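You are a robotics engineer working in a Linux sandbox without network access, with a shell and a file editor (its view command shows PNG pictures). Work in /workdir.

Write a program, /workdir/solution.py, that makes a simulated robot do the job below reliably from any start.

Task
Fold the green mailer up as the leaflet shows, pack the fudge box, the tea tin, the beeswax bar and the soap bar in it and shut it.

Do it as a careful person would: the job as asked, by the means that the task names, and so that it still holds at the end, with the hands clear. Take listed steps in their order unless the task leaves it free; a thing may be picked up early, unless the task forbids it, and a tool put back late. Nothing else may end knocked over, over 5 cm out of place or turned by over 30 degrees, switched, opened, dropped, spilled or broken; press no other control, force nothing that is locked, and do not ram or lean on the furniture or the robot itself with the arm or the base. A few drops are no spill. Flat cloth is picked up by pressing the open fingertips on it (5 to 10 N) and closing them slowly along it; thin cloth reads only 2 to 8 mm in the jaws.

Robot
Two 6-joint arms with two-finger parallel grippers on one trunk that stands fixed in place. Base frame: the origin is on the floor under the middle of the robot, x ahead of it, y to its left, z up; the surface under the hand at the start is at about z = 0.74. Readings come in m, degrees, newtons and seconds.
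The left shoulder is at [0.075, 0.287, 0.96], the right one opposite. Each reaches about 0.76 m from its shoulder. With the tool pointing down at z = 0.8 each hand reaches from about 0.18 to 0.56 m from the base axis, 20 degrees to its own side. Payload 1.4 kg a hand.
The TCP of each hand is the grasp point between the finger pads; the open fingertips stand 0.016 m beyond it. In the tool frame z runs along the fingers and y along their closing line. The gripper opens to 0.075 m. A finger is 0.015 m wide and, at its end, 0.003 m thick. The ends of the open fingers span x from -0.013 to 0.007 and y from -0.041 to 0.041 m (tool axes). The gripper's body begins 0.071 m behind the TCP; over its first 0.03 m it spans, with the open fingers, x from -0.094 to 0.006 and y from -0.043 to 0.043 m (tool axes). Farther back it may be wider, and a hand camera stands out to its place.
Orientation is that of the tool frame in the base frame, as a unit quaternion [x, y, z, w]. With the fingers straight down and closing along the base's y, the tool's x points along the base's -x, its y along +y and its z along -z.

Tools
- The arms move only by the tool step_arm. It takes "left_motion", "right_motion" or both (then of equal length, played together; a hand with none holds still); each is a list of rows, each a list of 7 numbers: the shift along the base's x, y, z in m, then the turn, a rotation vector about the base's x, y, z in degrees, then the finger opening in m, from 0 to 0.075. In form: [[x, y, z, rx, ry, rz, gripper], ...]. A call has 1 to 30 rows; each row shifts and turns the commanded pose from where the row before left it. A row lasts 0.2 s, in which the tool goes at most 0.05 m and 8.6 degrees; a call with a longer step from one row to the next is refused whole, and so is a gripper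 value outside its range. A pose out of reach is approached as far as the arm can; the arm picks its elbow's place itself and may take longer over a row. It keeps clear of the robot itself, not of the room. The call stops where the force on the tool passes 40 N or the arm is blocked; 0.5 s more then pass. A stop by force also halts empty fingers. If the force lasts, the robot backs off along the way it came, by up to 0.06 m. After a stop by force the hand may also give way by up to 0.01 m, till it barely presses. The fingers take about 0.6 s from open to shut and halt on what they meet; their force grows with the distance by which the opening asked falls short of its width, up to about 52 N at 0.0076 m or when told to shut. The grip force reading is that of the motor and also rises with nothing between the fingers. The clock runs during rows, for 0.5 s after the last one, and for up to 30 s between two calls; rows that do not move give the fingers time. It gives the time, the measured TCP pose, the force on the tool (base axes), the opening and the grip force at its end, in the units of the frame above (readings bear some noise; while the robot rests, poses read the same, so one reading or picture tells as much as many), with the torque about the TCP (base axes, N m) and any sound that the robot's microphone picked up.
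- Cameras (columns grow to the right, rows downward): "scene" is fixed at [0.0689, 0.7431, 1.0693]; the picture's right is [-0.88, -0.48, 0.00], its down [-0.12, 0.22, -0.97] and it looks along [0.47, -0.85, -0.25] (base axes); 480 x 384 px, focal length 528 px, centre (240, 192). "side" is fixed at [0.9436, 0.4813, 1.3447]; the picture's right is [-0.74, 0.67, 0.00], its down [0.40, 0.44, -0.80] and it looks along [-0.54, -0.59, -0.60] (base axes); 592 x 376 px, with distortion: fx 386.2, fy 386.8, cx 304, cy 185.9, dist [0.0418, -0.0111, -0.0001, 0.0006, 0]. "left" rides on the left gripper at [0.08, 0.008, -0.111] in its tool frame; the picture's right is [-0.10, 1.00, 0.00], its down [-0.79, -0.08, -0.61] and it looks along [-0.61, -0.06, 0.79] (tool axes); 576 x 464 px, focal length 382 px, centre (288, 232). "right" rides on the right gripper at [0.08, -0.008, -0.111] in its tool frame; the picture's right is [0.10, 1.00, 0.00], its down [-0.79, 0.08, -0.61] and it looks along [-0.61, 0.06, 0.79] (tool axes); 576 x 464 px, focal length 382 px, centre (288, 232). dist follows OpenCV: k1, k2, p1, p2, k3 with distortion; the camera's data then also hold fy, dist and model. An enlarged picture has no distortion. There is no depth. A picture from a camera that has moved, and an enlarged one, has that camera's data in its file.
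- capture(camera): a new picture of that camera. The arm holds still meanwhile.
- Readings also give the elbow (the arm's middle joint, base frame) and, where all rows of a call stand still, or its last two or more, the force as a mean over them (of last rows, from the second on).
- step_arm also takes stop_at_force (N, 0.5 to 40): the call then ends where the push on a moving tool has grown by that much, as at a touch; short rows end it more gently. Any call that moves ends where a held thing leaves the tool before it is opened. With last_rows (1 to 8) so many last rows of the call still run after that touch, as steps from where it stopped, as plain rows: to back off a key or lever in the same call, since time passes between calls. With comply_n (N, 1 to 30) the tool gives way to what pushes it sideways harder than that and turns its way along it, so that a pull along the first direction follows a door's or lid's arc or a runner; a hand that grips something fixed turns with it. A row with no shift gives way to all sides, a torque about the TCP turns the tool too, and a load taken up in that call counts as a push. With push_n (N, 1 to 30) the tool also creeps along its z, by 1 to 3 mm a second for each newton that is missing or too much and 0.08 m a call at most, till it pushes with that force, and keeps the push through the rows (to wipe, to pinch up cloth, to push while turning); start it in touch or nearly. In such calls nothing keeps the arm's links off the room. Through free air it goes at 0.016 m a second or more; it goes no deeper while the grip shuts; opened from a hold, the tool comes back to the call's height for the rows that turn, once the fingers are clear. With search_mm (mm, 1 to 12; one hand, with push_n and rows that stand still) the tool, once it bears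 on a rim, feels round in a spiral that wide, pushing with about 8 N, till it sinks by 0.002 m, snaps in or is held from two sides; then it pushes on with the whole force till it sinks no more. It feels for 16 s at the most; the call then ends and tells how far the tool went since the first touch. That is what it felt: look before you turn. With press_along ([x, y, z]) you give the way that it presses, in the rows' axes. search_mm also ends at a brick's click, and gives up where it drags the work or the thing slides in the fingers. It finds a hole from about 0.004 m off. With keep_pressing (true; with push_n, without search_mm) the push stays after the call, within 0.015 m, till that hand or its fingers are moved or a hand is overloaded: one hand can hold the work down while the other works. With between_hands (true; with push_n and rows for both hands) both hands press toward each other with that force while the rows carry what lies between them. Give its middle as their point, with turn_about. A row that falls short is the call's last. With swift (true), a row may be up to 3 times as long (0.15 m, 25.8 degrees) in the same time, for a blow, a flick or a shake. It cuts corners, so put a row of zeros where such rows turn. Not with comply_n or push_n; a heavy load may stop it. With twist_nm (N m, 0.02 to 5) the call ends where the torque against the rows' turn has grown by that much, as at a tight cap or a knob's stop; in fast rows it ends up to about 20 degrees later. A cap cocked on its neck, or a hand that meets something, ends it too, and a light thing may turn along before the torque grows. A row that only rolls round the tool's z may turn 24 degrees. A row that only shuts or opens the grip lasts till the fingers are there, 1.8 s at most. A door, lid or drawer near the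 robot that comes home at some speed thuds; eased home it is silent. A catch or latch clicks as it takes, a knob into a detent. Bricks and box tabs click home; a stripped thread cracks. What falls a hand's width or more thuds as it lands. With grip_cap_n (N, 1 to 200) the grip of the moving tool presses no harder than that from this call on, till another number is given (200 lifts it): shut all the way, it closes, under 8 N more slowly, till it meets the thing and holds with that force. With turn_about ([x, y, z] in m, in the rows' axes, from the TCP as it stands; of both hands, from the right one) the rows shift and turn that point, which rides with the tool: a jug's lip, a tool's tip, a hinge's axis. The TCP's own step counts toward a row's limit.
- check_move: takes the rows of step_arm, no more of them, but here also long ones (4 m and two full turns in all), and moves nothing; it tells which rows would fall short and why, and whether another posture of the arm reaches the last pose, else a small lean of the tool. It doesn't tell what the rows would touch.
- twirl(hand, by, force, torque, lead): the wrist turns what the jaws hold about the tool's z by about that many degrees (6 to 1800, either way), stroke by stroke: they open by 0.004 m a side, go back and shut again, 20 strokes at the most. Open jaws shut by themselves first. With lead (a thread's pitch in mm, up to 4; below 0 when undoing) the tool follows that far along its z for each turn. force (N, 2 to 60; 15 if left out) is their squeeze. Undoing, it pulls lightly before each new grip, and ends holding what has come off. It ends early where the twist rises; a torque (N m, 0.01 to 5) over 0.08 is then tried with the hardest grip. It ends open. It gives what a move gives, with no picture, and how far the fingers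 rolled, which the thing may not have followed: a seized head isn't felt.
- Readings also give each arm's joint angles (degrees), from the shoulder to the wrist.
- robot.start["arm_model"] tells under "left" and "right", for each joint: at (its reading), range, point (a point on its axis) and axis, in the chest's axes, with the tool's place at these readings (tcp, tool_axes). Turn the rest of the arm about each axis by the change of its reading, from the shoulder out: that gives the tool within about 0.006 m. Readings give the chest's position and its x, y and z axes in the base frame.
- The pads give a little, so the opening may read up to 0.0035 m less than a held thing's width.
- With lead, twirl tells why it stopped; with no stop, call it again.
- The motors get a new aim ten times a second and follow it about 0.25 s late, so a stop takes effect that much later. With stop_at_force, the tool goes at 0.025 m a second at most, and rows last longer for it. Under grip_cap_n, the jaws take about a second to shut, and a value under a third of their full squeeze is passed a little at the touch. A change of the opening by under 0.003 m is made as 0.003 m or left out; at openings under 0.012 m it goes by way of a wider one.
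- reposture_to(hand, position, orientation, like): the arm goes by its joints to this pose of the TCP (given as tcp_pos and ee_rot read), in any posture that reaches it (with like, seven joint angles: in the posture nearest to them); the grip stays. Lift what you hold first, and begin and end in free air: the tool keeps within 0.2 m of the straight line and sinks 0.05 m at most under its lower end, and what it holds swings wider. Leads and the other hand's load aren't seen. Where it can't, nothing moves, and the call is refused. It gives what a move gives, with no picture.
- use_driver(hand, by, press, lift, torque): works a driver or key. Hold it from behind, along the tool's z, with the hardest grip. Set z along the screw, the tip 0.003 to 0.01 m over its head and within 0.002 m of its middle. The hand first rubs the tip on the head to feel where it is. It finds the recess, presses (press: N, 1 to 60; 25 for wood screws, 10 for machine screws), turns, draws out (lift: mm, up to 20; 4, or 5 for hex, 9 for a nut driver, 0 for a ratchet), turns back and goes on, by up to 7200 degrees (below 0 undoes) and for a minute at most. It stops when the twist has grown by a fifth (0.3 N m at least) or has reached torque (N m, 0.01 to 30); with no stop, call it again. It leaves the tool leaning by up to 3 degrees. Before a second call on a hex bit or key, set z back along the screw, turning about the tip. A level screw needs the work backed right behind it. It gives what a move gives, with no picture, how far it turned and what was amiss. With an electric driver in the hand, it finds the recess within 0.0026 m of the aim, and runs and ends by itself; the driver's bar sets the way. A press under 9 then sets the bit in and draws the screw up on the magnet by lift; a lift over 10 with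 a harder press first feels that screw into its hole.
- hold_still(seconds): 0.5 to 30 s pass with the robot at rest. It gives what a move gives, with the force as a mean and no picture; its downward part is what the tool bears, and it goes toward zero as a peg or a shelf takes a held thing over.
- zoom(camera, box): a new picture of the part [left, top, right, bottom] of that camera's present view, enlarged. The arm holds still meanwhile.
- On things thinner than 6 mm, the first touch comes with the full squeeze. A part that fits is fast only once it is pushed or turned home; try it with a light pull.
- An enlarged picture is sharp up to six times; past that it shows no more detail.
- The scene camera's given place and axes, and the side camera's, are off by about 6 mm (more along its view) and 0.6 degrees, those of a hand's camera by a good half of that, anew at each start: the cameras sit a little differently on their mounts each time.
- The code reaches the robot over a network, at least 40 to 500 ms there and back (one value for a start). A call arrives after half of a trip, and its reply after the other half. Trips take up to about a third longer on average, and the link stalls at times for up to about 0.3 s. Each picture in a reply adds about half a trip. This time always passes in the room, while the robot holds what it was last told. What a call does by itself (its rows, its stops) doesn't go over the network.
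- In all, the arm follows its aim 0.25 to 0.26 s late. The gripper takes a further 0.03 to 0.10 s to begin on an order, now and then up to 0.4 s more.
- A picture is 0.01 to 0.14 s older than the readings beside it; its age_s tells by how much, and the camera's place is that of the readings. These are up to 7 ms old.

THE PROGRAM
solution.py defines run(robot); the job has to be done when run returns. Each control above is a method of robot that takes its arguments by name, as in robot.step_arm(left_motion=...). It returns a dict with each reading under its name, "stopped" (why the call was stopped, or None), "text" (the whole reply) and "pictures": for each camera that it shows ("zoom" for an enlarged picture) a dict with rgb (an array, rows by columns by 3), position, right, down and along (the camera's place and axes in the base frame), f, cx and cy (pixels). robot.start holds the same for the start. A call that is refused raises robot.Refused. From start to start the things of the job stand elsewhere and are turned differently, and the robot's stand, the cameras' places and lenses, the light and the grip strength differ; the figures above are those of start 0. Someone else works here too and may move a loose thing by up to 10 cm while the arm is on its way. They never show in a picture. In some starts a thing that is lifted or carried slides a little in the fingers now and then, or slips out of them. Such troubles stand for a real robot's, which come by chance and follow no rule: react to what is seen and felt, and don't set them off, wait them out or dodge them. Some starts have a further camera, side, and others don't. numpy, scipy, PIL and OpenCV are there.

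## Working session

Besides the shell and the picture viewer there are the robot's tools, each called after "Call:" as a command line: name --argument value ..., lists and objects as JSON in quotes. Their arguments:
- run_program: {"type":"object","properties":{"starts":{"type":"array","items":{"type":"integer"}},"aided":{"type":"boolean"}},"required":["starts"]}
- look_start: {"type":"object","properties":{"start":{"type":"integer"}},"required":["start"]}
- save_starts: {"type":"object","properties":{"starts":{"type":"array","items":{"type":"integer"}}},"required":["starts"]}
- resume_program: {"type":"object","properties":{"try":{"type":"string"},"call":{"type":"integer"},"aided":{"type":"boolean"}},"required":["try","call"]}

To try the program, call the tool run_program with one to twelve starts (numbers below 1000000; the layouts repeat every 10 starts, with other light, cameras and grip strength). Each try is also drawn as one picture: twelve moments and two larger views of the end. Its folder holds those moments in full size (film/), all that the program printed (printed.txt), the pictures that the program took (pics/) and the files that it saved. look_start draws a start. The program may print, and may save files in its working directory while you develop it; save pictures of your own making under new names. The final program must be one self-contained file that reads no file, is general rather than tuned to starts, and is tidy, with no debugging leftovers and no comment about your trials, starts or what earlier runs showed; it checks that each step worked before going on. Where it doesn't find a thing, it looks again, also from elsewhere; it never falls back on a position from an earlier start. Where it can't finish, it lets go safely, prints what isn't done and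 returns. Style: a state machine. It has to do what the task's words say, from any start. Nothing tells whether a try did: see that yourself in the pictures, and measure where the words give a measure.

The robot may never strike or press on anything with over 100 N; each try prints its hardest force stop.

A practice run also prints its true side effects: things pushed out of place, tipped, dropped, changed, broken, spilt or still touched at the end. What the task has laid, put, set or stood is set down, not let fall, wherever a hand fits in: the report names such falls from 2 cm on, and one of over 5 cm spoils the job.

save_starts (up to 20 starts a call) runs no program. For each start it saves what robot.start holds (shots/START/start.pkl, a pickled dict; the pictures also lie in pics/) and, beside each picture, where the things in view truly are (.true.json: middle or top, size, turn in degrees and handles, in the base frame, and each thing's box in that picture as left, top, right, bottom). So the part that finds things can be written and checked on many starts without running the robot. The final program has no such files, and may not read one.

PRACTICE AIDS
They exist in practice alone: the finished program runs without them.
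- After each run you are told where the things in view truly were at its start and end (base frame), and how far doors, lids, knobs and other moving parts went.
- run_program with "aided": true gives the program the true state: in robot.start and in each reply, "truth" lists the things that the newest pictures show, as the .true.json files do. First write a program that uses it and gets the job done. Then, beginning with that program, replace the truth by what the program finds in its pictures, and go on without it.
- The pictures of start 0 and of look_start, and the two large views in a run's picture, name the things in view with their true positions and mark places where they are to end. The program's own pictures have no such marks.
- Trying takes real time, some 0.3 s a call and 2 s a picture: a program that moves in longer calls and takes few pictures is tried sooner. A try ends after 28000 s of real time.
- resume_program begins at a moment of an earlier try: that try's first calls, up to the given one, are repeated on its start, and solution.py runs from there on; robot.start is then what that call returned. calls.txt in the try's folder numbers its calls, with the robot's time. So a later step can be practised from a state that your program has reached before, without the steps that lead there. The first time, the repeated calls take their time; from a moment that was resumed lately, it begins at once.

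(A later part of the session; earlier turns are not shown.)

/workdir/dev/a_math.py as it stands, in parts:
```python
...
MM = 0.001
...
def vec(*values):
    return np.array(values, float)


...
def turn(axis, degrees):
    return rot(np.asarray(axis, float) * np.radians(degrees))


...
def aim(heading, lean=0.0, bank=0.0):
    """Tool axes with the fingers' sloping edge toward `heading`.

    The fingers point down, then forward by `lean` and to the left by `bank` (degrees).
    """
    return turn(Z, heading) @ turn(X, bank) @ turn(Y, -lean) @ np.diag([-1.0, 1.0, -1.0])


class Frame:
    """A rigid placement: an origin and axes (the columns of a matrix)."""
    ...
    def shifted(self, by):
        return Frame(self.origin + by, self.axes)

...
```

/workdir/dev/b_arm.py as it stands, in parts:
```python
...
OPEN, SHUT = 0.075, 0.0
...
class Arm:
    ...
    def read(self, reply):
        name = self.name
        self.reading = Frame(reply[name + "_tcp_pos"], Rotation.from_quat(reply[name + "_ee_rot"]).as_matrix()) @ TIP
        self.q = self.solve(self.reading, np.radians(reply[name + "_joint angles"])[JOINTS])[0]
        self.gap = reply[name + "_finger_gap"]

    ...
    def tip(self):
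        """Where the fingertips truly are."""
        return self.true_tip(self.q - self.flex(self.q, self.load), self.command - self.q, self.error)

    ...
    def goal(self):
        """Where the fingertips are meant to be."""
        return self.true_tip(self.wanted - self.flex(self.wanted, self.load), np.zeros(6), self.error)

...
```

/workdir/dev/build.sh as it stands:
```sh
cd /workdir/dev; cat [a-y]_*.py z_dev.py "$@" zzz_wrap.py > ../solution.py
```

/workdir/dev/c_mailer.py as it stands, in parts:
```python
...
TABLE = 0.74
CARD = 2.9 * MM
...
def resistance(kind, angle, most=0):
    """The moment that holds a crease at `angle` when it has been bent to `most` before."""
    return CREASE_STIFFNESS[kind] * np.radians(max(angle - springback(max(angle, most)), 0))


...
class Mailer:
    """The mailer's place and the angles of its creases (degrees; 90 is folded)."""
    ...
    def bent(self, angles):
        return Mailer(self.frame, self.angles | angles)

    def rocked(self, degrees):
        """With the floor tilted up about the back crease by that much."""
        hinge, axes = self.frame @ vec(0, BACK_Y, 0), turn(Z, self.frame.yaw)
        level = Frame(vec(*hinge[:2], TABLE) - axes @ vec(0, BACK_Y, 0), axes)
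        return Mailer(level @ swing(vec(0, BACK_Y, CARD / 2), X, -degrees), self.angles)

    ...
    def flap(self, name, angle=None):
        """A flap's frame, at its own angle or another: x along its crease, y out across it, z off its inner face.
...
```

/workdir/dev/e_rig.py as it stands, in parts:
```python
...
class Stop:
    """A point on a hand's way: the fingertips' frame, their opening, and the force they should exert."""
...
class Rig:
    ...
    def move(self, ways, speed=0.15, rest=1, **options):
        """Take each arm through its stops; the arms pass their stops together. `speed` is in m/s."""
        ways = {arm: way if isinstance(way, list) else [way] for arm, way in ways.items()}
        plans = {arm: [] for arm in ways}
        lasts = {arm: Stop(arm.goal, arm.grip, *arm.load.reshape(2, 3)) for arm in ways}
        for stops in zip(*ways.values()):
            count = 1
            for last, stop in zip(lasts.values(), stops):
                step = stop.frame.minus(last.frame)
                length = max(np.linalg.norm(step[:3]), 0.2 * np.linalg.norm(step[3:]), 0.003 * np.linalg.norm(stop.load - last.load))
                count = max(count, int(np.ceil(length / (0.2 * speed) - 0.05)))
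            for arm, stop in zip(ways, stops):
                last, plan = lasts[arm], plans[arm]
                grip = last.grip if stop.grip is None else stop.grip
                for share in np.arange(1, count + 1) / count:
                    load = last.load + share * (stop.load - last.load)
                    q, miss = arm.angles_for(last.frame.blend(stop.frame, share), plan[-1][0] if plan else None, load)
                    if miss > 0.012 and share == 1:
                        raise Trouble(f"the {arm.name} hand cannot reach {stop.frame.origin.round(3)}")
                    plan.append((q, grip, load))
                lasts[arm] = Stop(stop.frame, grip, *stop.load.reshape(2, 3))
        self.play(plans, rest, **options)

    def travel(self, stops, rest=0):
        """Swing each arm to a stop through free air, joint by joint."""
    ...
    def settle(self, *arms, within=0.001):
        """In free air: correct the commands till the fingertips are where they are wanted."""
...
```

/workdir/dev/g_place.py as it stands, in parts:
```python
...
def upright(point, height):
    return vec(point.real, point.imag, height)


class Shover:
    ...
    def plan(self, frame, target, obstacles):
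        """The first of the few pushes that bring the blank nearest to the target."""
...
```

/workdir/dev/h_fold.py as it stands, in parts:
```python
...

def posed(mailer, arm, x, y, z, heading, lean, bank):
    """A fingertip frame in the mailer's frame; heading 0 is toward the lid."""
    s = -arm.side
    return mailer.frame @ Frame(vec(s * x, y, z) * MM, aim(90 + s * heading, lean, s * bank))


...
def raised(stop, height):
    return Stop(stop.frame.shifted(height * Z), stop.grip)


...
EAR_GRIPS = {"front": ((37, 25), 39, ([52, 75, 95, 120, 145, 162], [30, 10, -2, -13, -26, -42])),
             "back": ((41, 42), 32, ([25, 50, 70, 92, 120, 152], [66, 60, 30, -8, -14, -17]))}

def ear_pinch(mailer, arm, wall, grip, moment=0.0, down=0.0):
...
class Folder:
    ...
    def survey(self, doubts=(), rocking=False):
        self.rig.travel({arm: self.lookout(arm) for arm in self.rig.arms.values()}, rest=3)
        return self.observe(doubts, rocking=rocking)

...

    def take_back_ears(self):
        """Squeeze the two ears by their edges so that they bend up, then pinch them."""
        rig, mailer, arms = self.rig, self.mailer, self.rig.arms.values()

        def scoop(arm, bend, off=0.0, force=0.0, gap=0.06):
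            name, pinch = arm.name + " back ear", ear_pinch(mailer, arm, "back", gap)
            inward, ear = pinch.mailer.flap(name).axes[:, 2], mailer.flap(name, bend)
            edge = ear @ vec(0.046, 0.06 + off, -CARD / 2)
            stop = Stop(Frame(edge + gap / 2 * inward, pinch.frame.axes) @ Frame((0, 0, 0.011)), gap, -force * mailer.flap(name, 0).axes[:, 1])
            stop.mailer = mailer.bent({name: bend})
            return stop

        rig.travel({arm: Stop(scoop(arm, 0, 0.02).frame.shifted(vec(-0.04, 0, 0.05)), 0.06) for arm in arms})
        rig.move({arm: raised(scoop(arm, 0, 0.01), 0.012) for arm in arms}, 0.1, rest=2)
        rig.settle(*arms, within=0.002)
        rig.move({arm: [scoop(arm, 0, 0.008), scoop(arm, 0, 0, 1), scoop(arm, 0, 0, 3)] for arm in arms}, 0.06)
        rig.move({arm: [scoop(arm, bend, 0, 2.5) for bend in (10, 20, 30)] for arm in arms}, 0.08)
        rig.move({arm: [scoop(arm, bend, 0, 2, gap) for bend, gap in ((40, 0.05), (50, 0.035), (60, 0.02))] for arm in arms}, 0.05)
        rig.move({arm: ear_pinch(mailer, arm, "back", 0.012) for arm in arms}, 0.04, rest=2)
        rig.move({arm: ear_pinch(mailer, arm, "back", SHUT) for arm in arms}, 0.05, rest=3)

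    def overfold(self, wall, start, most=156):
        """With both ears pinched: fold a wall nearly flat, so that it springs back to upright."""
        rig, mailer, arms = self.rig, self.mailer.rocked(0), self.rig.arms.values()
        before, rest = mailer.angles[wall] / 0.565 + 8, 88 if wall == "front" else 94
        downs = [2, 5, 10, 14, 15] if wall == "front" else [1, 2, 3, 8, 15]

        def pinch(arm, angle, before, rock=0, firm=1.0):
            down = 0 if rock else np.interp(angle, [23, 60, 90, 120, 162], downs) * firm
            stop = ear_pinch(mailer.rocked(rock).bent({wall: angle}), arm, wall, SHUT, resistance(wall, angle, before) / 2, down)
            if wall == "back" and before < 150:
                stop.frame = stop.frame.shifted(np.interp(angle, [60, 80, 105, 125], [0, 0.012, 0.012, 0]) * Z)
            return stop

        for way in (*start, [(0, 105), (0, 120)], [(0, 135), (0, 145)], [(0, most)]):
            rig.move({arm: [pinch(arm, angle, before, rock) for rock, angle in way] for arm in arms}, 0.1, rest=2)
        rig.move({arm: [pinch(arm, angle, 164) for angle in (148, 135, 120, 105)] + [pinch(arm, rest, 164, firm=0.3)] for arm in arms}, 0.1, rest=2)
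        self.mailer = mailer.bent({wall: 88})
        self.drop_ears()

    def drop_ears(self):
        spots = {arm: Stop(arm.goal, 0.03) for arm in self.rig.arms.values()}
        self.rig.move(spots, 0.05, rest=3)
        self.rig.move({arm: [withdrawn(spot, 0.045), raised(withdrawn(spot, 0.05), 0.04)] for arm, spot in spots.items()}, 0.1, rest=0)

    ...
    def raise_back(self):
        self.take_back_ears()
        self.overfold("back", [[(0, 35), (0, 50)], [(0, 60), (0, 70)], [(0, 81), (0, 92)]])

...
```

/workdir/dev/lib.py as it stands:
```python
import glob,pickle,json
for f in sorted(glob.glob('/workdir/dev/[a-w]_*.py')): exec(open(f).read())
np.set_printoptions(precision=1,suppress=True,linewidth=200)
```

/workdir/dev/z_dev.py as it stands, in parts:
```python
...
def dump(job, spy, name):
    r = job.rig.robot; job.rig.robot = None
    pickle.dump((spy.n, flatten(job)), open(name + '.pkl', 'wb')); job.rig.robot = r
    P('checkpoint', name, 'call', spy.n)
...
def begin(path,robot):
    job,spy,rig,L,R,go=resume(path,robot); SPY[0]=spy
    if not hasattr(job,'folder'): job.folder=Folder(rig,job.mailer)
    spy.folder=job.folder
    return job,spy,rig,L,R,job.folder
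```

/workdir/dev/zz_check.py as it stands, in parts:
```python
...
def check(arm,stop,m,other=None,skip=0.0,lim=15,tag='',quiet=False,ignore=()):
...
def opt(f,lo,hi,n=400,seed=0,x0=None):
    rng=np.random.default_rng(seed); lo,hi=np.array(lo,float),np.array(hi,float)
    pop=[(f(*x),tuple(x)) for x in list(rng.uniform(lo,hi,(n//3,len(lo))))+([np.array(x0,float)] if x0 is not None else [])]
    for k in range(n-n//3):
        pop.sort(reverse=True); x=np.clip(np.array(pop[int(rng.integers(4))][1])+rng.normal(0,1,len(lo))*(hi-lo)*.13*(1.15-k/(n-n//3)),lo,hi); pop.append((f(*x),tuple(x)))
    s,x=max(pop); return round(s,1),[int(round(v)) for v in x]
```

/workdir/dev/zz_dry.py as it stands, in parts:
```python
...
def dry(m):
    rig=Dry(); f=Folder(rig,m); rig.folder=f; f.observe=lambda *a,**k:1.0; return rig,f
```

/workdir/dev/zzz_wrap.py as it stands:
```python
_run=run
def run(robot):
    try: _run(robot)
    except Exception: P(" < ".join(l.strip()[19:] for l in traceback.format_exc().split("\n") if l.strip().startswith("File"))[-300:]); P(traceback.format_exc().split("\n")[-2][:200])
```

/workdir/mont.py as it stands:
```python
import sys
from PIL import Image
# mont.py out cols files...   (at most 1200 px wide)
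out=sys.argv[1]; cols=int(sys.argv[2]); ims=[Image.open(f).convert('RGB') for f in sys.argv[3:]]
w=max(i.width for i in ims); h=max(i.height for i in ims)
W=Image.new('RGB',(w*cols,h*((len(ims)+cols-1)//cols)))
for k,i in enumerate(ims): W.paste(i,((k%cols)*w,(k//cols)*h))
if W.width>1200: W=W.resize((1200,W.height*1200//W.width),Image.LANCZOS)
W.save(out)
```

```bash
/workdir/log | tail -16| cut -c1-260; cd /workdir/runs/054*; python3 /workdir/mont.py /tmp/m.png 3 o_*.png
```

```text
[160] l at [-146.1  103.1   30.3] miss [-2.   0.1 -0.6] r0 g60.1 ; r at [145.4 104.3  32.2] miss [1.3 1.3 1.4] r0 g60.1 [386, -34, 742] -89.0  
[165] l at [-135.7  104.9   17.7] miss [-1.6  1.9 -1.2] r1 g60.3 P [ 2.4 -0.5  0.4] ; r at [134.8 104.6  21.8] miss [0.7 1.6 3. ] r0 g60.3 P [-3.  -0.2 -0.6] [385, -35, 742] -89.0  
[166] l at [-128.8   92.8   46.8] miss [-2.1  1.  -0.1] r0 g60.1 P [ 2.7  0.5 -0.5] ; r at [127.7  91.1  45.6] miss [ 0.9 -0.7 -1.2] r0 g60.1 P [-2.2 -0.2  0.2] [384, -33, 743] -90.0 1 Rback ear=27 Lback ear=29
[167] l at [-122.9   86.1   58.3] miss [ 0.7 -0.4 -1.9] r1 g19.7 P [1.3 0.3 0.5] ; r at [121.   85.1  58.3] miss [-2.7 -1.4 -1.8] r0 g19.9 P [-1.2 -0.2  0.8] [381, -32, 744] -90.0 2 Rback ear=55 Lback ear=58 back=23
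[168] l at [-123.    89.8   51. ] miss [-0.7 -0.6 -1.7] r1 g11.8 ; r at [121.4  87.9  55.8] miss [-1.  -2.4  3.2] r1 g12.0 [382, -32, 742] -90.0  Lback ear=62 Rback ear=60 back=23
[169] l at [-122.6   90.4   50.9] miss [-0.3  0.  -1.8] r1 g2.1 ; r at [120.2  87.6  55.7] miss [-2.2 -2.8  3.1] r1 g2.1 [382, -33, 742] -90.0  Lback ear=66 Rback ear=65 back=23
[170] l at [-127.1   63.7   58. ] miss [-0.8 -1.3  1.8] r1 g2.1 P [ 0.8  0.2 -2.9] ; r at [124.4  61.5  62. ] miss [-1.9 -3.5  5.7] r1 g2.1 P [-0.7  0.2 -4. ] [383, -33, 741] -90.0  Lback ear=60 Rback ear=59
[171] l at [-139.4   59.6   51.2] miss [ 2.3 -1.2 -2. ] r1 g2.1 P [-0.7 -0.7 -1.1] ; r at [139.7  58.5  54.9] miss [-2.  -2.4  1.7] r1 g2.1 P [ 0.2 -0.9 -2.2] [385, -33, 741] -90.0  Lback ear=30 Rback ear=28
[172] l at [-143.    71.3   48.2] miss [ 3.8  0.4 -6.5] r1 g2.1 P [-1.9 -0.7 -1. ] ; r at [144.9  67.3  51.7] miss [-2.  -3.7 -2.9] r2 g2.1 P [ 1.1 -1.3 -1.3] [386, -33, 741] -91.0  Lback ear=-8 Rback ear=-11
[173] l at [-145.    52.3   48.3] miss [ 1.1 -2.4  3.3] r1 g2.1 P [ 1.7  0.7 -9.6] ; r at [144.4  51.   51.2] miss [-1.7 -3.9  6.2] r1 g2.1 P [ -2.6   0.6 -10.7] [384, -34, 742] -90.0  Lback ear=-14 Rback ear=-15
see [385.6 -29.4 740.9] -89.4 tilt 0.1 sh 0.69 front=87 back=119 lid=-25 Lfront ear=-8 Lback ear=-15(-14) Rfront ear=-6 Rback ear=-15(-15) 0.4s
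[175] l at [-142.9   34.2   40.1] miss [ 2.7 -5.3  5.6] r4 g2.1 P [  3.5   5.3 -18.5] ; r at [143.4  34.   41.8] miss [-2.2 -5.8  7.2] r1 g2.1 P [ -4.2   4.  -17.8] [384, -34, 741] -90.0  Lback ear=-15 Rback ear=-15
see [383.4 -26.2 741. ] -89.6 tilt 0.4 sh 0.57 front=86 back=83 lid=-65 Lfront ear=-7 Lback ear=-15(-15) Rfront ear=-5 Rback ear=-15(-15) 0.3s
   [177] stops so far: 1, the hardest at 48 N | stopped in row 6 (right hand): the force on the tool passed its limit at 48 N (the readings are from after the stop); the commanded pose is now the measured one
 line 1453, in run <  line 1448, in run <  line 1146, in overfold <  line 1444, in move <  line 1416, in _logged <  line 699, in move <  line 719, in play <  line 676, in send
<run_path>.Trouble: the arm stopped short: stopped in row 6 (right hand): the force on the tool passed its limit at 48 N (the readings are from after the stop); the commanded pose is now the measured 
```

View /tmp/m.png

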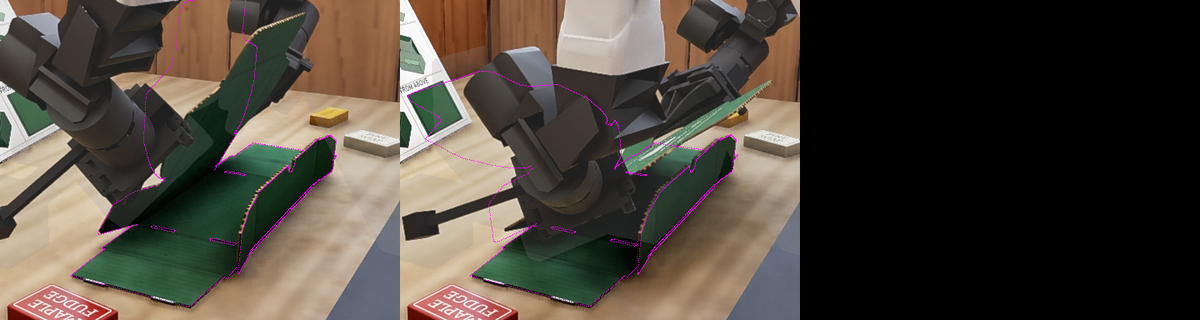

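```bash
cd /workdir/dev; cat > e6.py <<'E'
def run(robot):
    job,spy,rig,L,R,f=begin('052*/g',robot)
    f.take_back_ears()
    f.overfold("back", [[(0, 35), (0, 50)], [(0, 60), (0, 70)], [(0, 81), (0, 92)]],157)
    f.survey(('back',)); dump(job,spy,'b')
E
sed -i 's/\[1, 2, 3, 8, 15\]/[1, 2, 3, 8, 14]/' h_fold.py
sh build.sh e6.py
```

```text
(no output)
```

Call:
resume_program --try "052_start0" --call 158 --aided true

```text
start 0: the program ran to its end; ended at 363 s after 23 calls; force stops 0; side effects: none; picture: runs/055_start0/film.png
truly, at the start (base frame, m): green mailer middle [0.453, 0.0, 0.741], turned -147.0 degrees; fudge box middle [0.4, 0.282, 0.749], turned -10.0 degrees; green mailer inside top [0.455, -0.003, 0.743], turned -147.0 degrees; tea tin middle [0.587, 0.245, 0.749], turned 179.0 degrees; beeswax bar middle [0.386, -0.454, 0.748], turned -100.0 degrees; soap bar middle [0.293, -0.324, 0.749], turned 179.0 degrees; green mailer right back ear middle [0.393, -0.154, 0.741], turned to 0.0 degrees (shut 90.0, open 0.0); green mailer right lid wing middle [0.459, -0.23, 0.741], turned to 0.0 degrees (shut 90.0, open 0.0); green mailer right inner wall middle [0.278, -0.114, 0.741], turned to 0.0 degrees (shut 90.0, open 0.0); green mailer right wall top middle [0.306, -0.095, 0.741], turned to 0.0 degrees (shut 90.0, open 0.0); green mailer right front ear middle [0.287, 0.007, 0.741], turned to -0.0 degrees (shut 90.0, open 0.0); green mailer right outer wall middle [0.335, -0.076, 0.741], turned to 0.0 degrees (shut 90.0, open 0.0); green mailer front wall middle [0.399, 0.082, 0.741], turned to 0.0 degrees (shut 90.0, open 0.0); green mailer back wall middle [0.506, -0.082, 0.741], turned to -0.0 degrees (shut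 90.0, open 0.0); green mailer lid middle [0.559, -0.162, 0.741], turned to 0.0 degrees (shut 90.0, open 0.0); green mailer tuck flap middle [0.61, -0.24, 0.741], turned to -0.0 degrees (shut 90.0, open 0.0)
truly, at the end (base frame, m): green mailer middle [0.366, -0.048, 0.742], turned -94.0 degrees; fudge box middle [0.4, 0.282, 0.749], turned -10.0 degrees; green mailer inside top [0.37, -0.048, 0.743], turned -94.0 degrees; tea tin middle [0.587, 0.245, 0.749], turned 179.0 degrees; beeswax bar middle [0.386, -0.454, 0.748], turned -100.0 degrees; soap bar middle [0.289, -0.339, 0.749], turned 159.0 degrees; green mailer right front ear middle [0.285, -0.177, 0.772], turned to -7.2 degrees (shut 90.0, open 0.0); green mailer right inner wall middle [0.351, -0.256, 0.742], turned to 0.0 degrees (shut 90.0, open 0.0); green mailer right wall top middle [0.353, -0.222, 0.742], turned to 0.1 degrees (shut 90.0, open 0.0); green mailer right outer wall middle [0.356, -0.187, 0.742], turned to 0.0 degrees (shut 90.0, open 0.0); green mailer right back ear middle [0.45, -0.189, 0.755], turned to 4.0 degrees (shut 90.0, open 0.0); green mailer left inner wall middle [0.381, 0.161, 0.742], turned to 0.2 degrees (shut 90.0, open 0.0); green mailer left front ear middle [0.304, 0.092, 0.772], turned to -7.8 degrees (shut 90.0, open 0.0); green mailer left wall top middle [0.378, 0.127, 0.742], turned to -0.1 degrees (shut 90.0, open 0.0); green mailer right lid wing middle [0.543, -0.181, 0.79], turned to 0.0 degrees (shut 90.0, open 0.0); green mailer left outer wall middle [0.376, 0.092, 0.742], turned to 0.0 degrees (shut 90.0, open 0.0)
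truly, parts that move: green mailer right back ear turns from 90 (shut) to 0 (open) degrees: 0 at the start, -1.4 to 21.6 on the way, 4 at the end; green mailer right lid wing turns from 90 (shut) to 0 (open) degrees: 0 at the start, 0 to 0 on the way, 0 at the end; green mailer right inner wall turns from 90 (shut) to 0 (open) degrees: 0 at the start, 0 to 0 on the way, 0 at the end; green mailer right wall top turns from 90 (shut) to 0 (open) degrees: 0 at the start, 0 to 0.1 on the way, 0.1 at the end; green mailer right front ear turns from 90 (shut) to 0 (open) degrees: -0 at the start, -7.2 to -0 on the way, -7.2 at the end; green mailer right outer wall turns from 90 (shut) to 0 (open) degrees: 0 at the start, 0 to 0.7 on the way, 0 at the end; green mailer front wall turns from 90 (shut) to 0 (open) degrees: 0 at the start, 0 to 88.4 on the way, 88.4 at the end; green mailer back wall turns from 90 (shut) to 0 (open) degrees: -0 at the start, -0 to 22.4 on the way, 22.4 at the end
```

```bash
/workdir/log | tail -9| cut -c1-260; cd /workdir/runs/055*; python3 /workdir/mont.py /tmp/m.png 2 o_*.png
```

```text
[173] l at [-164.4   37.6   14. ] miss [-18.4 -17.1 -31. ] r7 g0.0 P [ 0.4 -0.7 -0.4] ; r at [158.9  35.7  17.4] miss [ 12.8 -19.2 -27.6] r7 g0.0 P [-0.5 -1.6  0.1] [366, -48, 744] -94.0 2 Rback ear=3 Lback ear=12 Lfront ear=-8
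[174] l at [-162.7   35.7   12.4] miss [-17.1  -3.8 -22.1] r5 g0.0 P [-0.2 -1.7 -6.5] ; r at [159.6  26.8  14.1] miss [ 14.  -13.  -20.5] r7 g0.0 P [-3.9 -0.  -8.1] [366, -48, 742] -94.0  Rback ear=4 Lback ear=12 Lfront ear=-8 Rfront ear=-7
[175] l at [-162.    34.4   11.5] miss [-16.6   1.1 -17. ] r4 g0.0 P [  1.8  -1.3 -11.1] ; r at [160.2  25.4  12.9] miss [ 14.8  -8.2 -15.8] r6 g0.0 P [ -7.2   2.8 -14. ] [366, -48, 742] -94.0  Rback ear=4 Lback ear=12 Lfront ear=-8 Rfront ear=-7
[176] l at [-151.2   75.4   37.9] miss [-4.4  5.6 -4.9] r1 g0.0 P [ 1.1  0.5 -0.7] ; r at [150.2  68.4  44.7] miss [ 3.3 -1.4  1.9] r2 g0.0 P [-1.3 -0.9 -1.2] [366, -48, 742] -94.0  Rback ear=4 Lback ear=12
[177] l at [-149.6   76.9   41.3] miss [-2.8  7.1 -1.5] r1 g30.0 ; r at [147.3  68.6  46.8] miss [ 0.4 -1.2  4. ] r1 g30.0 [366, -48, 742] -94.0  Rback ear=4 Lback ear=12
[178] l at [-190.3   82.   114.4] miss [-1.5  7.9  4.8] r1 g30.0 ; r at [186.8  72.1 110.2] miss [-2.  -2.   0.6] r1 g30.0 [366, -48, 742] -94.0  Rback ear=4 Lback ear=12
[179] travel lr [366, -48, 742] -94.0  Rfront ear=-7 Rback ear=4 Lfront ear=-8
see [368.3 -42.4 740. ] -94.0 tilt 0.1 sh 0.62 front=88 back=22 tuck=4 Lfront ear=0(-8) Lback ear=12 Rfront ear=-7(-7) Rback ear=3(4) 0.4s
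checkpoint b call 181
```

View /tmp/m.png

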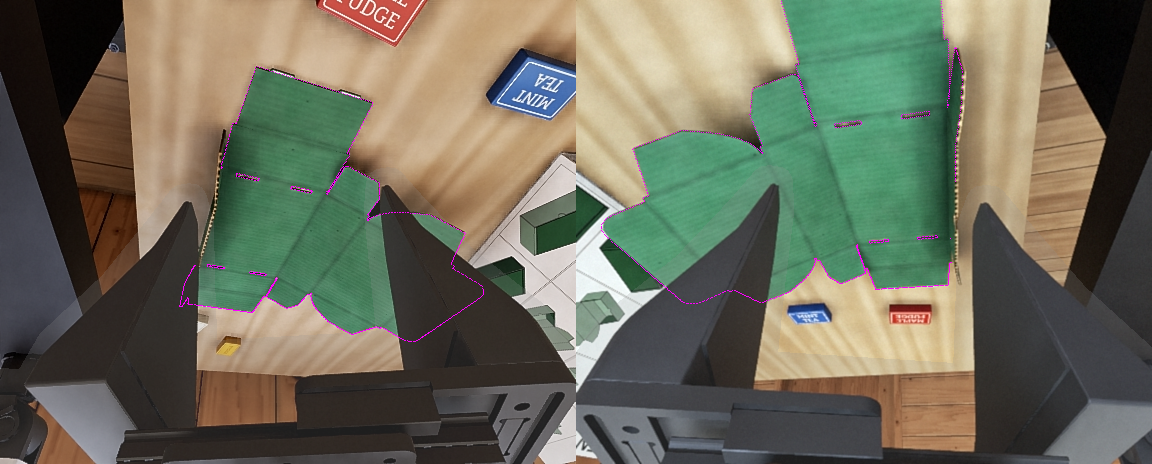

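```bash
/workdir/log | head -9| cut -c1-260; cd /workdir/runs/055*; python3 /workdir/mont.py /tmp/m.png 3 film/0[2-5]*.png; ls film
```

```text
/workdir/runs/055_start0
[159] travel lr [386, -34, 742] -89.0  
[160] l at [-146.1  102.4   30. ] miss [-2.  -0.5 -0.9] r0 g60.1 ; r at [146.4 104.3  32.9] miss [2.3 1.3 2.1] r0 g60.1 [386, -34, 742] -89.0  
[165] l at [-137.9  102.9   18.3] miss [-3.9 -0.1 -0.5] r1 g60.3 P [ 3.7  1.1 -0.6] ; r at [135.3 107.2  24.5] miss [1.2 4.2 5.8] r1 g60.3 P [-3.1 -1.1 -1.1] [384, -33, 745] -89.0 3 
[166] l at [-131.    92.1   47. ] miss [-4.2  0.3  0.2] r1 g60.3 P [ 3.3  0.7 -0.7] ; r at [129.9  91.5  46.4] miss [ 3.1 -0.3 -0.4] r0 g60.3 P [-2.8 -0.  -0.4] [382, -30, 743] -90.0 2 Lback ear=30 Rback ear=22
[167] l at [-115.5   87.7   60.1] miss [ 8.1  1.2 -0.1] r2 g20.6 P [-0.1  0.   0.5] ; r at [116.   87.4  60. ] miss [-7.6  0.9 -0.2] r2 g19.7 P [-0.2 -0.5  0.5] [372, -48, 767] -94.0 22 Lback ear=12 Rback ear=5 back=22
[168] l at [-118.1   86.2   47.4] miss [ 4.3 -4.2 -5.3] r1 g11.5 ; r at [117.   90.8  60. ] miss [-5.4  0.4  7.4] r1 g11.8 [372, -48, 767] -94.0 22 Lback ear=12 Rback ear=5 back=22
[169] l at [-118.3   86.4   47.6] miss [ 4.1 -4.  -5.1] r1 g0.0 ; r at [117.2  91.   60. ] miss [-5.2  0.6  7.4] r1 g0.0 [372, -48, 767] -94.0 22 Lback ear=12 Rback ear=5 back=22
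[170] l at [-133.8   67.    50.8] miss [-7.5  2.  -5.4] r2 g0.0 P [ 1.2 -0.6 -0.4] ; r at [130.   63.6  52.6] miss [ 3.8 -1.4 -3.6] r1 g0.0 P [-0.9 -0.7 -0.9] [372, -48, 767] -94.0 22 Rback ear=5 Lback ear=12 Lfront ear=-8 back=22
00_315s.png
01_315s.png
02_333s.png
03_333s.png
04_333s.png
05_333s.png
06_354s.png
07_354s.png
08_354s.png
09_354s.png
10_363s.png
11_363s.png
```

```bash
cd /workdir/dev; python3 - <<'E'
s=open('h_fold.py').read()
s=s.replace('''"back": ((41, 42), 32,''','''"back": ((36, 40), 34,''')
old=s[s.index("    def take_back_ears(self):"):s.index("    def drop_ears(self):")]
new='''    def take_back_ears(self):
        """Squeeze the two ears by their edges so that they bend up, then pinch them."""
        rig, mailer, arms = self.rig, self.mailer, self.rig.arms.values()
        bias = {arm: np.zeros(3) for arm in arms}

        def scoop(arm, bend, off=0.0, force=0.0, gap=0.06, down=0.0):
            name, pinch = arm.name + " back ear", ear_pinch(mailer, arm, "back", gap)
            inward, axes = pinch.mailer.flap(name).axes[:, 2], pinch.frame.axes
            low, edge = (mailer.flap(name, angle) @ vec(0.04, 0.061 + off, -CARD / 2) for angle in (0, bend))
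            depth = min((low[2] - TABLE - 0.002) / -axes[2, 2], 0.02)
            stop = Stop(Frame(edge + gap / 2 * inward + depth * axes[:, 2] + bias[arm], axes), gap,
                        -force * mailer.flap(name, 0).axes[:, 1] - down * Z)
            stop.mailer = mailer.bent({name: bend})
            return stop

        rig.travel({arm: Stop(scoop(arm, 0, 0.02).frame.shifted(vec(-0.04, 0, 0.05)), 0.06) for arm in arms})
        rig.move({arm: raised(scoop(arm, 0, 0.012), 0.012) for arm in arms}, 0.1, rest=2)
        rig.settle(*arms, within=0.002)
        rig.move({arm: [scoop(arm, 0, 0.01), scoop(arm, 0, 0.01, down=3)] for arm in arms}, 0.04, rest=2)
        bias = {arm: (arm.tip.origin - arm.goal.origin) * Z for arm in arms}
        rig.move({arm: [scoop(arm, 0, 0.01, down=1), scoop(arm, 0, 0, 1, down=1), scoop(arm, 0, 0, 3, down=1)] for arm in arms}, 0.05)
        rig.move({arm: [scoop(arm, bend, 0, 3) for bend in (10, 20, 30)] for arm in arms}, 0.08)
        rig.move({arm: [scoop(arm, bend, 0, 2.5) for bend in (38, 46, 54)] for arm in arms}, 0.06)
        rig.move({arm: scoop(arm, 62, 0, 2, 0.014) for arm in arms}, 0.03)
        rig.move({arm: ear_pinch(mailer, arm, "back", 0.014, down=1) for arm in arms}, 0.04, rest=2)
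        rig.move({arm: ear_pinch(mailer, arm, "back", SHUT) for arm in arms}, 0.05, rest=3)

    def overfold(self, wall, start, most=156):
        """With both ears pinched: fold a wall nearly flat, so that it springs back to upright."""
        rig, mailer, arms = self.rig, self.mailer.rocked(0), self.rig.arms.values()
        before, rest = mailer.angles[wall] / 0.565 + 8, 88 if wall == "front" else 94
        downs = [2, 5, 10, 14, 15] if wall == "front" else [1, 2, 3, 8, 14]
        placed = Mailer(WORKPLACE, mailer.angles)

        def pinch(arm, angle, before, rock=0, firm=1.0):
            down = 0 if rock else np.interp(angle, [23, 60, 90, 120, 162], downs) * firm
            stop = ear_pinch(mailer.rocked(rock).bent({wall: angle}), arm, wall, SHUT, resistance(wall, angle, before) / 2, down)
            if wall == "back" and before < 150:
                stop.frame = stop.frame.shifted(np.interp(angle, [60, 80, 105, 125], [0, 0.012, 0.012, 0]) * Z)
            return stop

        for way in (*start, [(0, 105), (0, 120)], [(0, 135), (0, 145)], [(0, most)]):
            rig.move({arm: [pinch(arm, angle, before, rock) for rock, angle in way] for arm in arms}, 0.1, rest=2)
            mailer = placed if way is start[0] and wall == "back" else mailer
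        rig.move({arm: [pinch(arm, angle, 164) for angle in (148, 135, 120, 105)] + [pinch(arm, rest, 164, firm=0.3)] for arm in arms}, 0.1, rest=2)
        mailer = placed
        rig.move({arm: pinch(arm, rest, 164, firm=0.05) for arm in arms}, 0.05, rest=2)
        self.mailer = mailer.bent({wall: 88})
        self.drop_ears()

'''
s=s.replace(old,new)
s=s.replace("def posed(","WORKPLACE = Frame((0.38, 0, TABLE), turn(Z, -90))\n\n\ndef posed(",1)
open('h_fold.py','w').write(s)
s=open('e_rig.py').read()
s=s.replace("""                count = max(count, int(np.ceil(length""","""                length = max(length, abs(stop.grip - last.grip) / 2 if stop.grip and last.grip else 0)
                count = max(count, int(np.ceil(length""")
s=s.replace("                    plan.append((q, grip, load))","                    plan.append((q, last.grip + share * (grip - last.grip) if grip and last.grip else grip, load))")
open('e_rig.py','w').write(s)
E
cat > /tmp/c2.py <<'E'
exec(open('/workdir/dev/zz_dry.py').read())
rig,f=dry(Mailer(Frame((.386,-.0,TABLE),turn(Z,-90)),{'front':88,'back':22}))
f.raise_back()
E
sh /workdir/dry | grep ' r' ; sh build.sh e6.py
```

```text
take_back_ears:177 r slack 9@7
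take_back_ears:178 r slack -22@0 [0]10:right back ear/finger
take_back_ears:180 r slack -21@0 [0]4:right wing/rail,9:right back ear/finger [1]4:right wing/rail,9:right back ear/finger
take_back_ears:182 r slack -24@1 [0]4:right wing/rail,9:right back ear/finger ,0:right wing/rail ,0:right wing/rail
take_back_ears:183 r slack -21@0 [0]0:right back ear/finger,9:right wing/rail [1]0:right back ear/finger [2]0:right back ear/finger
take_back_ears:184 r slack -12@0 [0]0:right back ear/finger [1]0:right back ear/finger [2]0:right back ear/finger
take_back_ears:185 r slack -10@0 [0]0:right back ear/finger
take_back_ears:186 r slack -16@0 [0]6:right back ear/finger
take_back_ears:187 r slack -16@0 
overfold:204 r slack 8@0  
overfold:204 r  [1]0:right back ear/finger,4:right wing/finger
overfold:204 r [0]1:right back ear/finger,3:right wing/rail ,2:right wing/rail
overfold:204 r slack 12@1 [0]1:right back ear/finger,3:right wing/rail [1]0:right back ear/finger,3:right wing/rail
overfold:204 r slack 9@1 ,3:right wing/rail ,3:right wing/rail
overfold:204 r slack 8@0 table 15@0 ,0:right front ear/finger,3:right wing/rail
overfold:206 r slack 9@0 table 11@4 ,3:right wing/rail,8:right front ear/rail ,3:right wing/rail ,3:right wing/rail ,3:right wing/rail ,2:right wing/rail
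overfold:208 r table 11@0 ,2:right wing/rail
drop_ears:214 r table 11@0 [0]1:right wing/rail,9:right back ear/finger
drop_ears:215 r slack 11@1
```

Call:
resume_program --try "052_start0" --call 158 --aided true

```text
start 0: the program ran to its end; ended at 368 s after 26 calls; force stops 0; side effects: none; picture: runs/056_start0/film.png
truly, at the start (base frame, m): green mailer middle [0.453, 0.0, 0.741], turned -147.0 degrees; fudge box middle [0.4, 0.282, 0.749], turned -10.0 degrees; green mailer inside top [0.455, -0.003, 0.743], turned -147.0 degrees; tea tin middle [0.587, 0.245, 0.749], turned 179.0 degrees; beeswax bar middle [0.386, -0.454, 0.748], turned -100.0 degrees; soap bar middle [0.293, -0.324, 0.749], turned 179.0 degrees; green mailer right back ear middle [0.393, -0.154, 0.741], turned to 0.0 degrees (shut 90.0, open 0.0); green mailer right lid wing middle [0.459, -0.23, 0.741], turned to 0.0 degrees (shut 90.0, open 0.0); green mailer right inner wall middle [0.278, -0.114, 0.741], turned to 0.0 degrees (shut 90.0, open 0.0); green mailer right wall top middle [0.306, -0.095, 0.741], turned to 0.0 degrees (shut 90.0, open 0.0); green mailer right front ear middle [0.287, 0.007, 0.741], turned to -0.0 degrees (shut 90.0, open 0.0); green mailer right outer wall middle [0.335, -0.076, 0.741], turned to 0.0 degrees (shut 90.0, open 0.0); green mailer front wall middle [0.399, 0.082, 0.741], turned to 0.0 degrees (shut 90.0, open 0.0); green mailer back wall middle [0.506, -0.082, 0.741], turned to -0.0 degrees (shut 90.0, open 0.0); green mailer lid middle [0.559, -0.162, 0.741], turned to 0.0 degrees (shut 90.0, open 0.0); green mailer tuck flap middle [0.61, -0.24, 0.741], turned to -0.0 degrees (shut 90.0, open 0.0)
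truly, at the end (base frame, m): green mailer middle [0.373, 0.002, 0.741], turned -94.0 degrees; fudge box middle [0.4, 0.282, 0.749], turned -10.0 degrees; green mailer inside top [0.377, 0.001, 0.743], turned -94.0 degrees; tea tin middle [0.587, 0.245, 0.749], turned 179.0 degrees; beeswax bar middle [0.386, -0.454, 0.748], turned -100.0 degrees; soap bar middle [0.289, -0.339, 0.749], turned 159.0 degrees; green mailer right lid wing middle [0.46, -0.125, 0.868], turned to 0.3 degrees (shut 90.0, open 0.0); green mailer left front ear middle [0.311, 0.141, 0.772], turned to -7.8 degrees (shut 90.0, open 0.0); green mailer left lid wing middle [0.483, 0.114, 0.866], turned to -15.6 degrees (shut 90.0, open 0.0); green mailer right inner wall middle [0.359, -0.207, 0.742], turned to 0.1 degrees (shut 90.0, open 0.0); green mailer left inner wall middle [0.388, 0.21, 0.742], turned to 0.1 degrees (shut 90.0, open 0.0); green mailer right front ear middle [0.293, -0.128, 0.772], turned to -7.2 degrees (shut 90.0, open 0.0); green mailer right wall top middle [0.361, -0.173, 0.742], turned to 0.2 degrees (shut 90.0, open 0.0); green mailer left wall top middle [0.385, 0.176, 0.742], turned to 0.2 degrees (shut 90.0, open 0.0); green mailer right back ear middle [0.439, -0.138, 0.771], turned to -4.4 degrees (shut 90.0, open 0.0); green mailer right outer wall middle [0.363, -0.138, 0.742], turned to 0.1 degrees (shut 90.0, open 0.0)
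truly, parts that move: green mailer right back ear turns from 90 (shut) to 0 (open) degrees: 0 at the start, -18 to 66.3 on the way, -4.4 at the end; green mailer right lid wing turns from 90 (shut) to 0 (open) degrees: 0 at the start, 0 to 0.3 on the way, 0.3 at the end; green mailer right inner wall turns from 90 (shut) to 0 (open) degrees: 0 at the start, 0 to 0.1 on the way, 0.1 at the end; green mailer right wall top turns from 90 (shut) to 0 (open) degrees: 0 at the start, 0 to 0.2 on the way, 0.2 at the end; green mailer right front ear turns from 90 (shut) to 0 (open) degrees: -0 at the start, -7.2 to -0 on the way, -7.2 at the end; green mailer right outer wall turns from 90 (shut) to 0 (open) degrees: 0 at the start, 0 to 1.2 on the way, 0.1 at the end; green mailer front wall turns from 90 (shut) to 0 (open) degrees: 0 at the start, 0 to 88.4 on the way, 88.4 at the end; green mailer back wall turns from 90 (shut) to 0 (open) degrees: -0 at the start, -0 to 22.3 on the way, 21.8 at the end
```

```bash
/workdir/log | cut -c1-260
```

```text
/workdir/runs/056_start0
[159] travel lr [386, -34, 742] -89.0  
[160] l at [-146.1   95.4   22.9] miss [-0.2 -0.8 -2.4] r0 g60.1 ; r at [147.6  98.1  28.5] miss [1.6 1.9 3.2] r0 g60.1 [386, -34, 742] -89.0  
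[165] l at [-146.6   95.4   13.1] miss [-2.7 -0.8 -0.2] r1 g59.6 P [-0.1  0.1 -2.9] ; r at [144.3  99.   17.2] miss [0.3 2.7 3.8] r1 g59.8 P [-0.2 -0.5 -3.8] [386, -34, 742] -89.0  
[166] l at [-141.1   96.1   13.7] miss [-7.1  0.3  0.4] r1 g60.3 P [ 2.6 -1.  -1. ] ; r at [127.7  98.3  19.7] miss [-6.3  2.1  2.5] r1 g60.3 P [-1.6 -0.2 -1.1] [385, -28, 742] -89.0  
[167] l at [-127.3   81.6   38. ] miss [-0.9 -3.2 -3.6] r1 g60.1 P [2.5 1.1 0.7] ; r at [122.7  83.2  46.8] miss [-3.8 -1.6  1.2] r1 g60.1 P [-1.9 -0.3  0. ] [383, -37, 742] -89.0  Lback ear=26 Rback ear=36 back=22
[168] l at [-104.8   79.3   65.1] miss [5.1 1.7 5.6] r1 g60.1 P [ 2.4  0.7 -1.7] ; r at [105.4  77.   62.8] miss [-4.7 -0.7 -0.7] r1 g60.1 P [-0.8 -0.5  0.6] [386, -42, 746] -90.0 2 Lback ear=48 Rback ear=66 back=22
[169] l at [-120.6   75.1   51.6] miss [ 3.3 -4.3 -3.5] r2 g13.9 P [0.3 1.  1.1] ; r at [117.2  79.   62.7] miss [-6.7 -0.4  3.5] r2 g13.9 P [-0.4 -0.6  0. ] [382, -36, 746] -89.0 2 Rback ear=65 Lback ear=66 Louter=2 back=22
[170] l at [-127.7   83.8   37.3] miss [ -6.2  -2.6 -11.9] r2 g13.7 P [0.7 1.7 1.4] ; r at [128.   87.6  47.3] miss [ 6.4  1.2 -1.7] r1 g13.9 P [-0.7 -1.   0. ] [386, -37, 742] -89.0  Lback ear=49 Rback ear=55
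[171] l at [-122.1   83.8   40.7] miss [-0.5 -2.6 -8.4] r2 g2.1 ; r at [119.8  86.   51.5] miss [-1.8 -0.4  2.5] r1 g2.1 [386, -33, 745] -89.0 3 Lback ear=65 Rback ear=66 back=22
[172] l at [-126.1   61.4   45.2] miss [-0.8 -1.7 -6.1] r2 g2.1 P [-0.7  0.3 -0.1] ; r at [122.   60.9  51.8] miss [-3.3 -2.3  0.5] r1 g2.1 P [ 0.6 -0.3 -2.1] [386, -33, 742] -88.0  Lback ear=60 Rback ear=60
[173] l at [-167.4   48.1   39. ] miss [ 1.3 -5.3 -9.1] r3 g2.1 P [-3.6 -0.3  0.4] ; r at [109.   45.1  48.7] miss [-2.1 -5.   0.5] r2 g2.1 P [ 1.1 -0.7 -2.6] [373, -4, 743] -89.0 1 Lback ear=29 Rback ear=31
[174] l at [-171.6   67.1   40. ] miss [ 2.   2.9 -9.6] r1 g2.1 P [-3.  -0.5 -1. ] ; r at [113.   54.1  45.2] miss [-3.2 -6.8 -4.4] r1 g2.1 P [ 2.6 -1.2 -0.9] [376, 2, 744] -93.0 2 Lback ear=-6 Rback ear=-12 Lwing=-26
[175] l at [-170.7   41.4   35.9] miss [ 2.2 -8.8 -4.6] r3 g2.1 P [-0.8  1.4 -8. ] ; r at [112.1  33.6  41.1] miss [ -3.1 -13.4   0.7] r2 g2.1 P [ -1.9   1.4 -10.2] [363, 0, 742] -91.0  Lback ear=-13 Rback ear=-16 Lwing=-34
[176] l at [-170.4   32.8   30.4] miss [ 2.3 -3.9 -0.8] r3 g2.1 P [ -1.    1.8 -13.6] ; r at [111.5  24.7  35.7] miss [-3.2 -8.9  4.4] r2 g2.1 P [ -4.4   6.1 -18. ] [368, -1, 741] -91.0  Lback ear=-14 Rback ear=-16 Lwing=-33
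[177] l at [-170.3   31.8   32. ] miss [2.3 0.7 5.9] r4 g6.3 P [ -0.4   3.5 -16.4] ; r at [110.8  23.1  36.2] miss [-3.6 -4.9  9.9] r4 g5.5 P [ -3.2   7.  -18.7] [368, -1, 741] -91.0  Lback ear=-17 Rback ear=-18 Lwing=-26
[178] l at [-170.8   60.8   33.9] miss [ 2.8 -2.4 -3.9] r2 g2.1 P [-0.9  1.5 -1.2] ; r at [113.7  49.1  41.3] miss [ -2.4 -10.8   3.5] r2 g2.1 P [ 0.7  0.3 -2.2] [371, 1, 742] -93.0  Lback ear=-6 Rback ear=-10 Lwing=-25
[179] l at [-170.3   62.5   33.7] miss [ 3.3 -0.8 -4. ] r2 g2.1 P [-1.   1.5 -0.1] ; r at [114.   50.8  41.5] miss [-2.1 -9.   3.7] r2 g2.1 P [ 0.7  0.2 -1.3] [373, 1, 742] -93.0  Lback ear=-6 Rback ear=-10 Lwing=-25
[180] l at [-144.1   70.4   33.2] miss [ 0.8  0.6 -4.5] r2 g30.0 ; r at [143.2  64.4  42.3] miss [-1.7 -5.4  4.5] r2 g30.0 [373, 2, 741] -94.0  Rback ear=-4 Lwing=-16
[181] l at [-185.4   78.1  109.2] miss [0.5 4.2 3.2] r1 g30.0 ; r at [184.9  72.5 105.9] miss [-1.  -1.5 -0.2] r1 g30.0 [373, 2, 741] -94.0  Lwing=-16 Rback ear=-4
[182] travel lr [373, 2, 741] -94.0  Lfront ear=-8 Lwing=-16 Rfront ear=-7 Rback ear=-4
see [374.9   6.3 740.2] -94.0 tilt 0.0 sh 0.57 front=87 back=78 lid=-3 Lfront ear=0(-8) Lwing=-13(-16) Rfront ear=-7(-7) Rback ear=-4(-4) Rwing=3(0) 0.4s
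checkpoint b call 184
```

```bash
cat > /tmp/c6.py <<'E'
exec(open('/workdir/dev/zz_check.py').read())
import sys
m=Mailer(WORKPLACE,{'front':87,'back':82,'left front ear':80,'right front ear':80})
def push(e,hd,lean,bank,r=22,d=48):
    mm=m.bent({'right back ear':e}); fl=mm.flap('right back ear')
    A=m.frame.axes@aim(90+hd,lean,bank)
    return mm,Stop(Frame(fl@vec(r*MM,d*MM,-.0065),A),0,resistance('ear',e)/(d*MM)*fl.axes[:,2])
def score(e,*o):
    mm,st=push(e,*o); sl,body,table,od,near=check(R,st,mm,skip=.016,lim=25,quiet=True)
    return min([sl,body,table,25]+[d*(3 if p=='right back ear' else 1) for d,p,n in near])
for e in map(int,sys.argv[1:]):
  for h in (-120,-90,-60,-30,0,30,60,90):
    print(e,h,opt(lambda l,b:score(e,h,l,b),[-55,-50],[55,50],n=60),flush=True)
E
cd /tmp; (python3 c6.py -8 45 > o1 & python3 c6.py 90 140 > o2; wait); paste o1 o2
```

```text
-8 -120 (np.float64(-4.9), [-32, 41])	90 -120 (np.float64(-2.0), [-13, -50])
-8 -90 (9, [-8, 50])	90 -90 (np.float64(18.9), [-37, 9])
-8 -60 (6, [40, 50])	90 -60 (16, [-21, 36])
-8 -30 (0, [32, 48])	90 -30 (18, [-2, 50])
-8 0 (0, [-1, 40])	90 0 (14, [27, 50])
-8 30 (-3, [53, 9])	90 30 (14, [46, 39])
-8 60 (8, [45, -39])	90 60 (6, [54, -3])
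-8 90 (0, [47, -49])	90 90 (np.float64(12.8), [51, -11])
45 -120 (np.float64(-8.3), [-37, -23])	140 -120 (np.float64(-7.1), [-23, -50])
45 -90 (12, [-43, 0])	140 -90 (9, [-37, 18])
45 -60 (np.float64(19.7), [-38, 8])	140 -60 (15, [20, 25])
45 -30 (18, [-22, 41])	140 -30 (10, [34, 16])
45 0 (18, [-1, 50])	140 0 (11, [43, 12])
45 30 (17, [29, 50])	140 30 (np.float64(13.4), [51, -6])
45 60 (np.float64(11.5), [45, 50])	140 60 (11, [46, -8])
45 90 (1, [55, 6])	140 90 (10, [38, -17])
```

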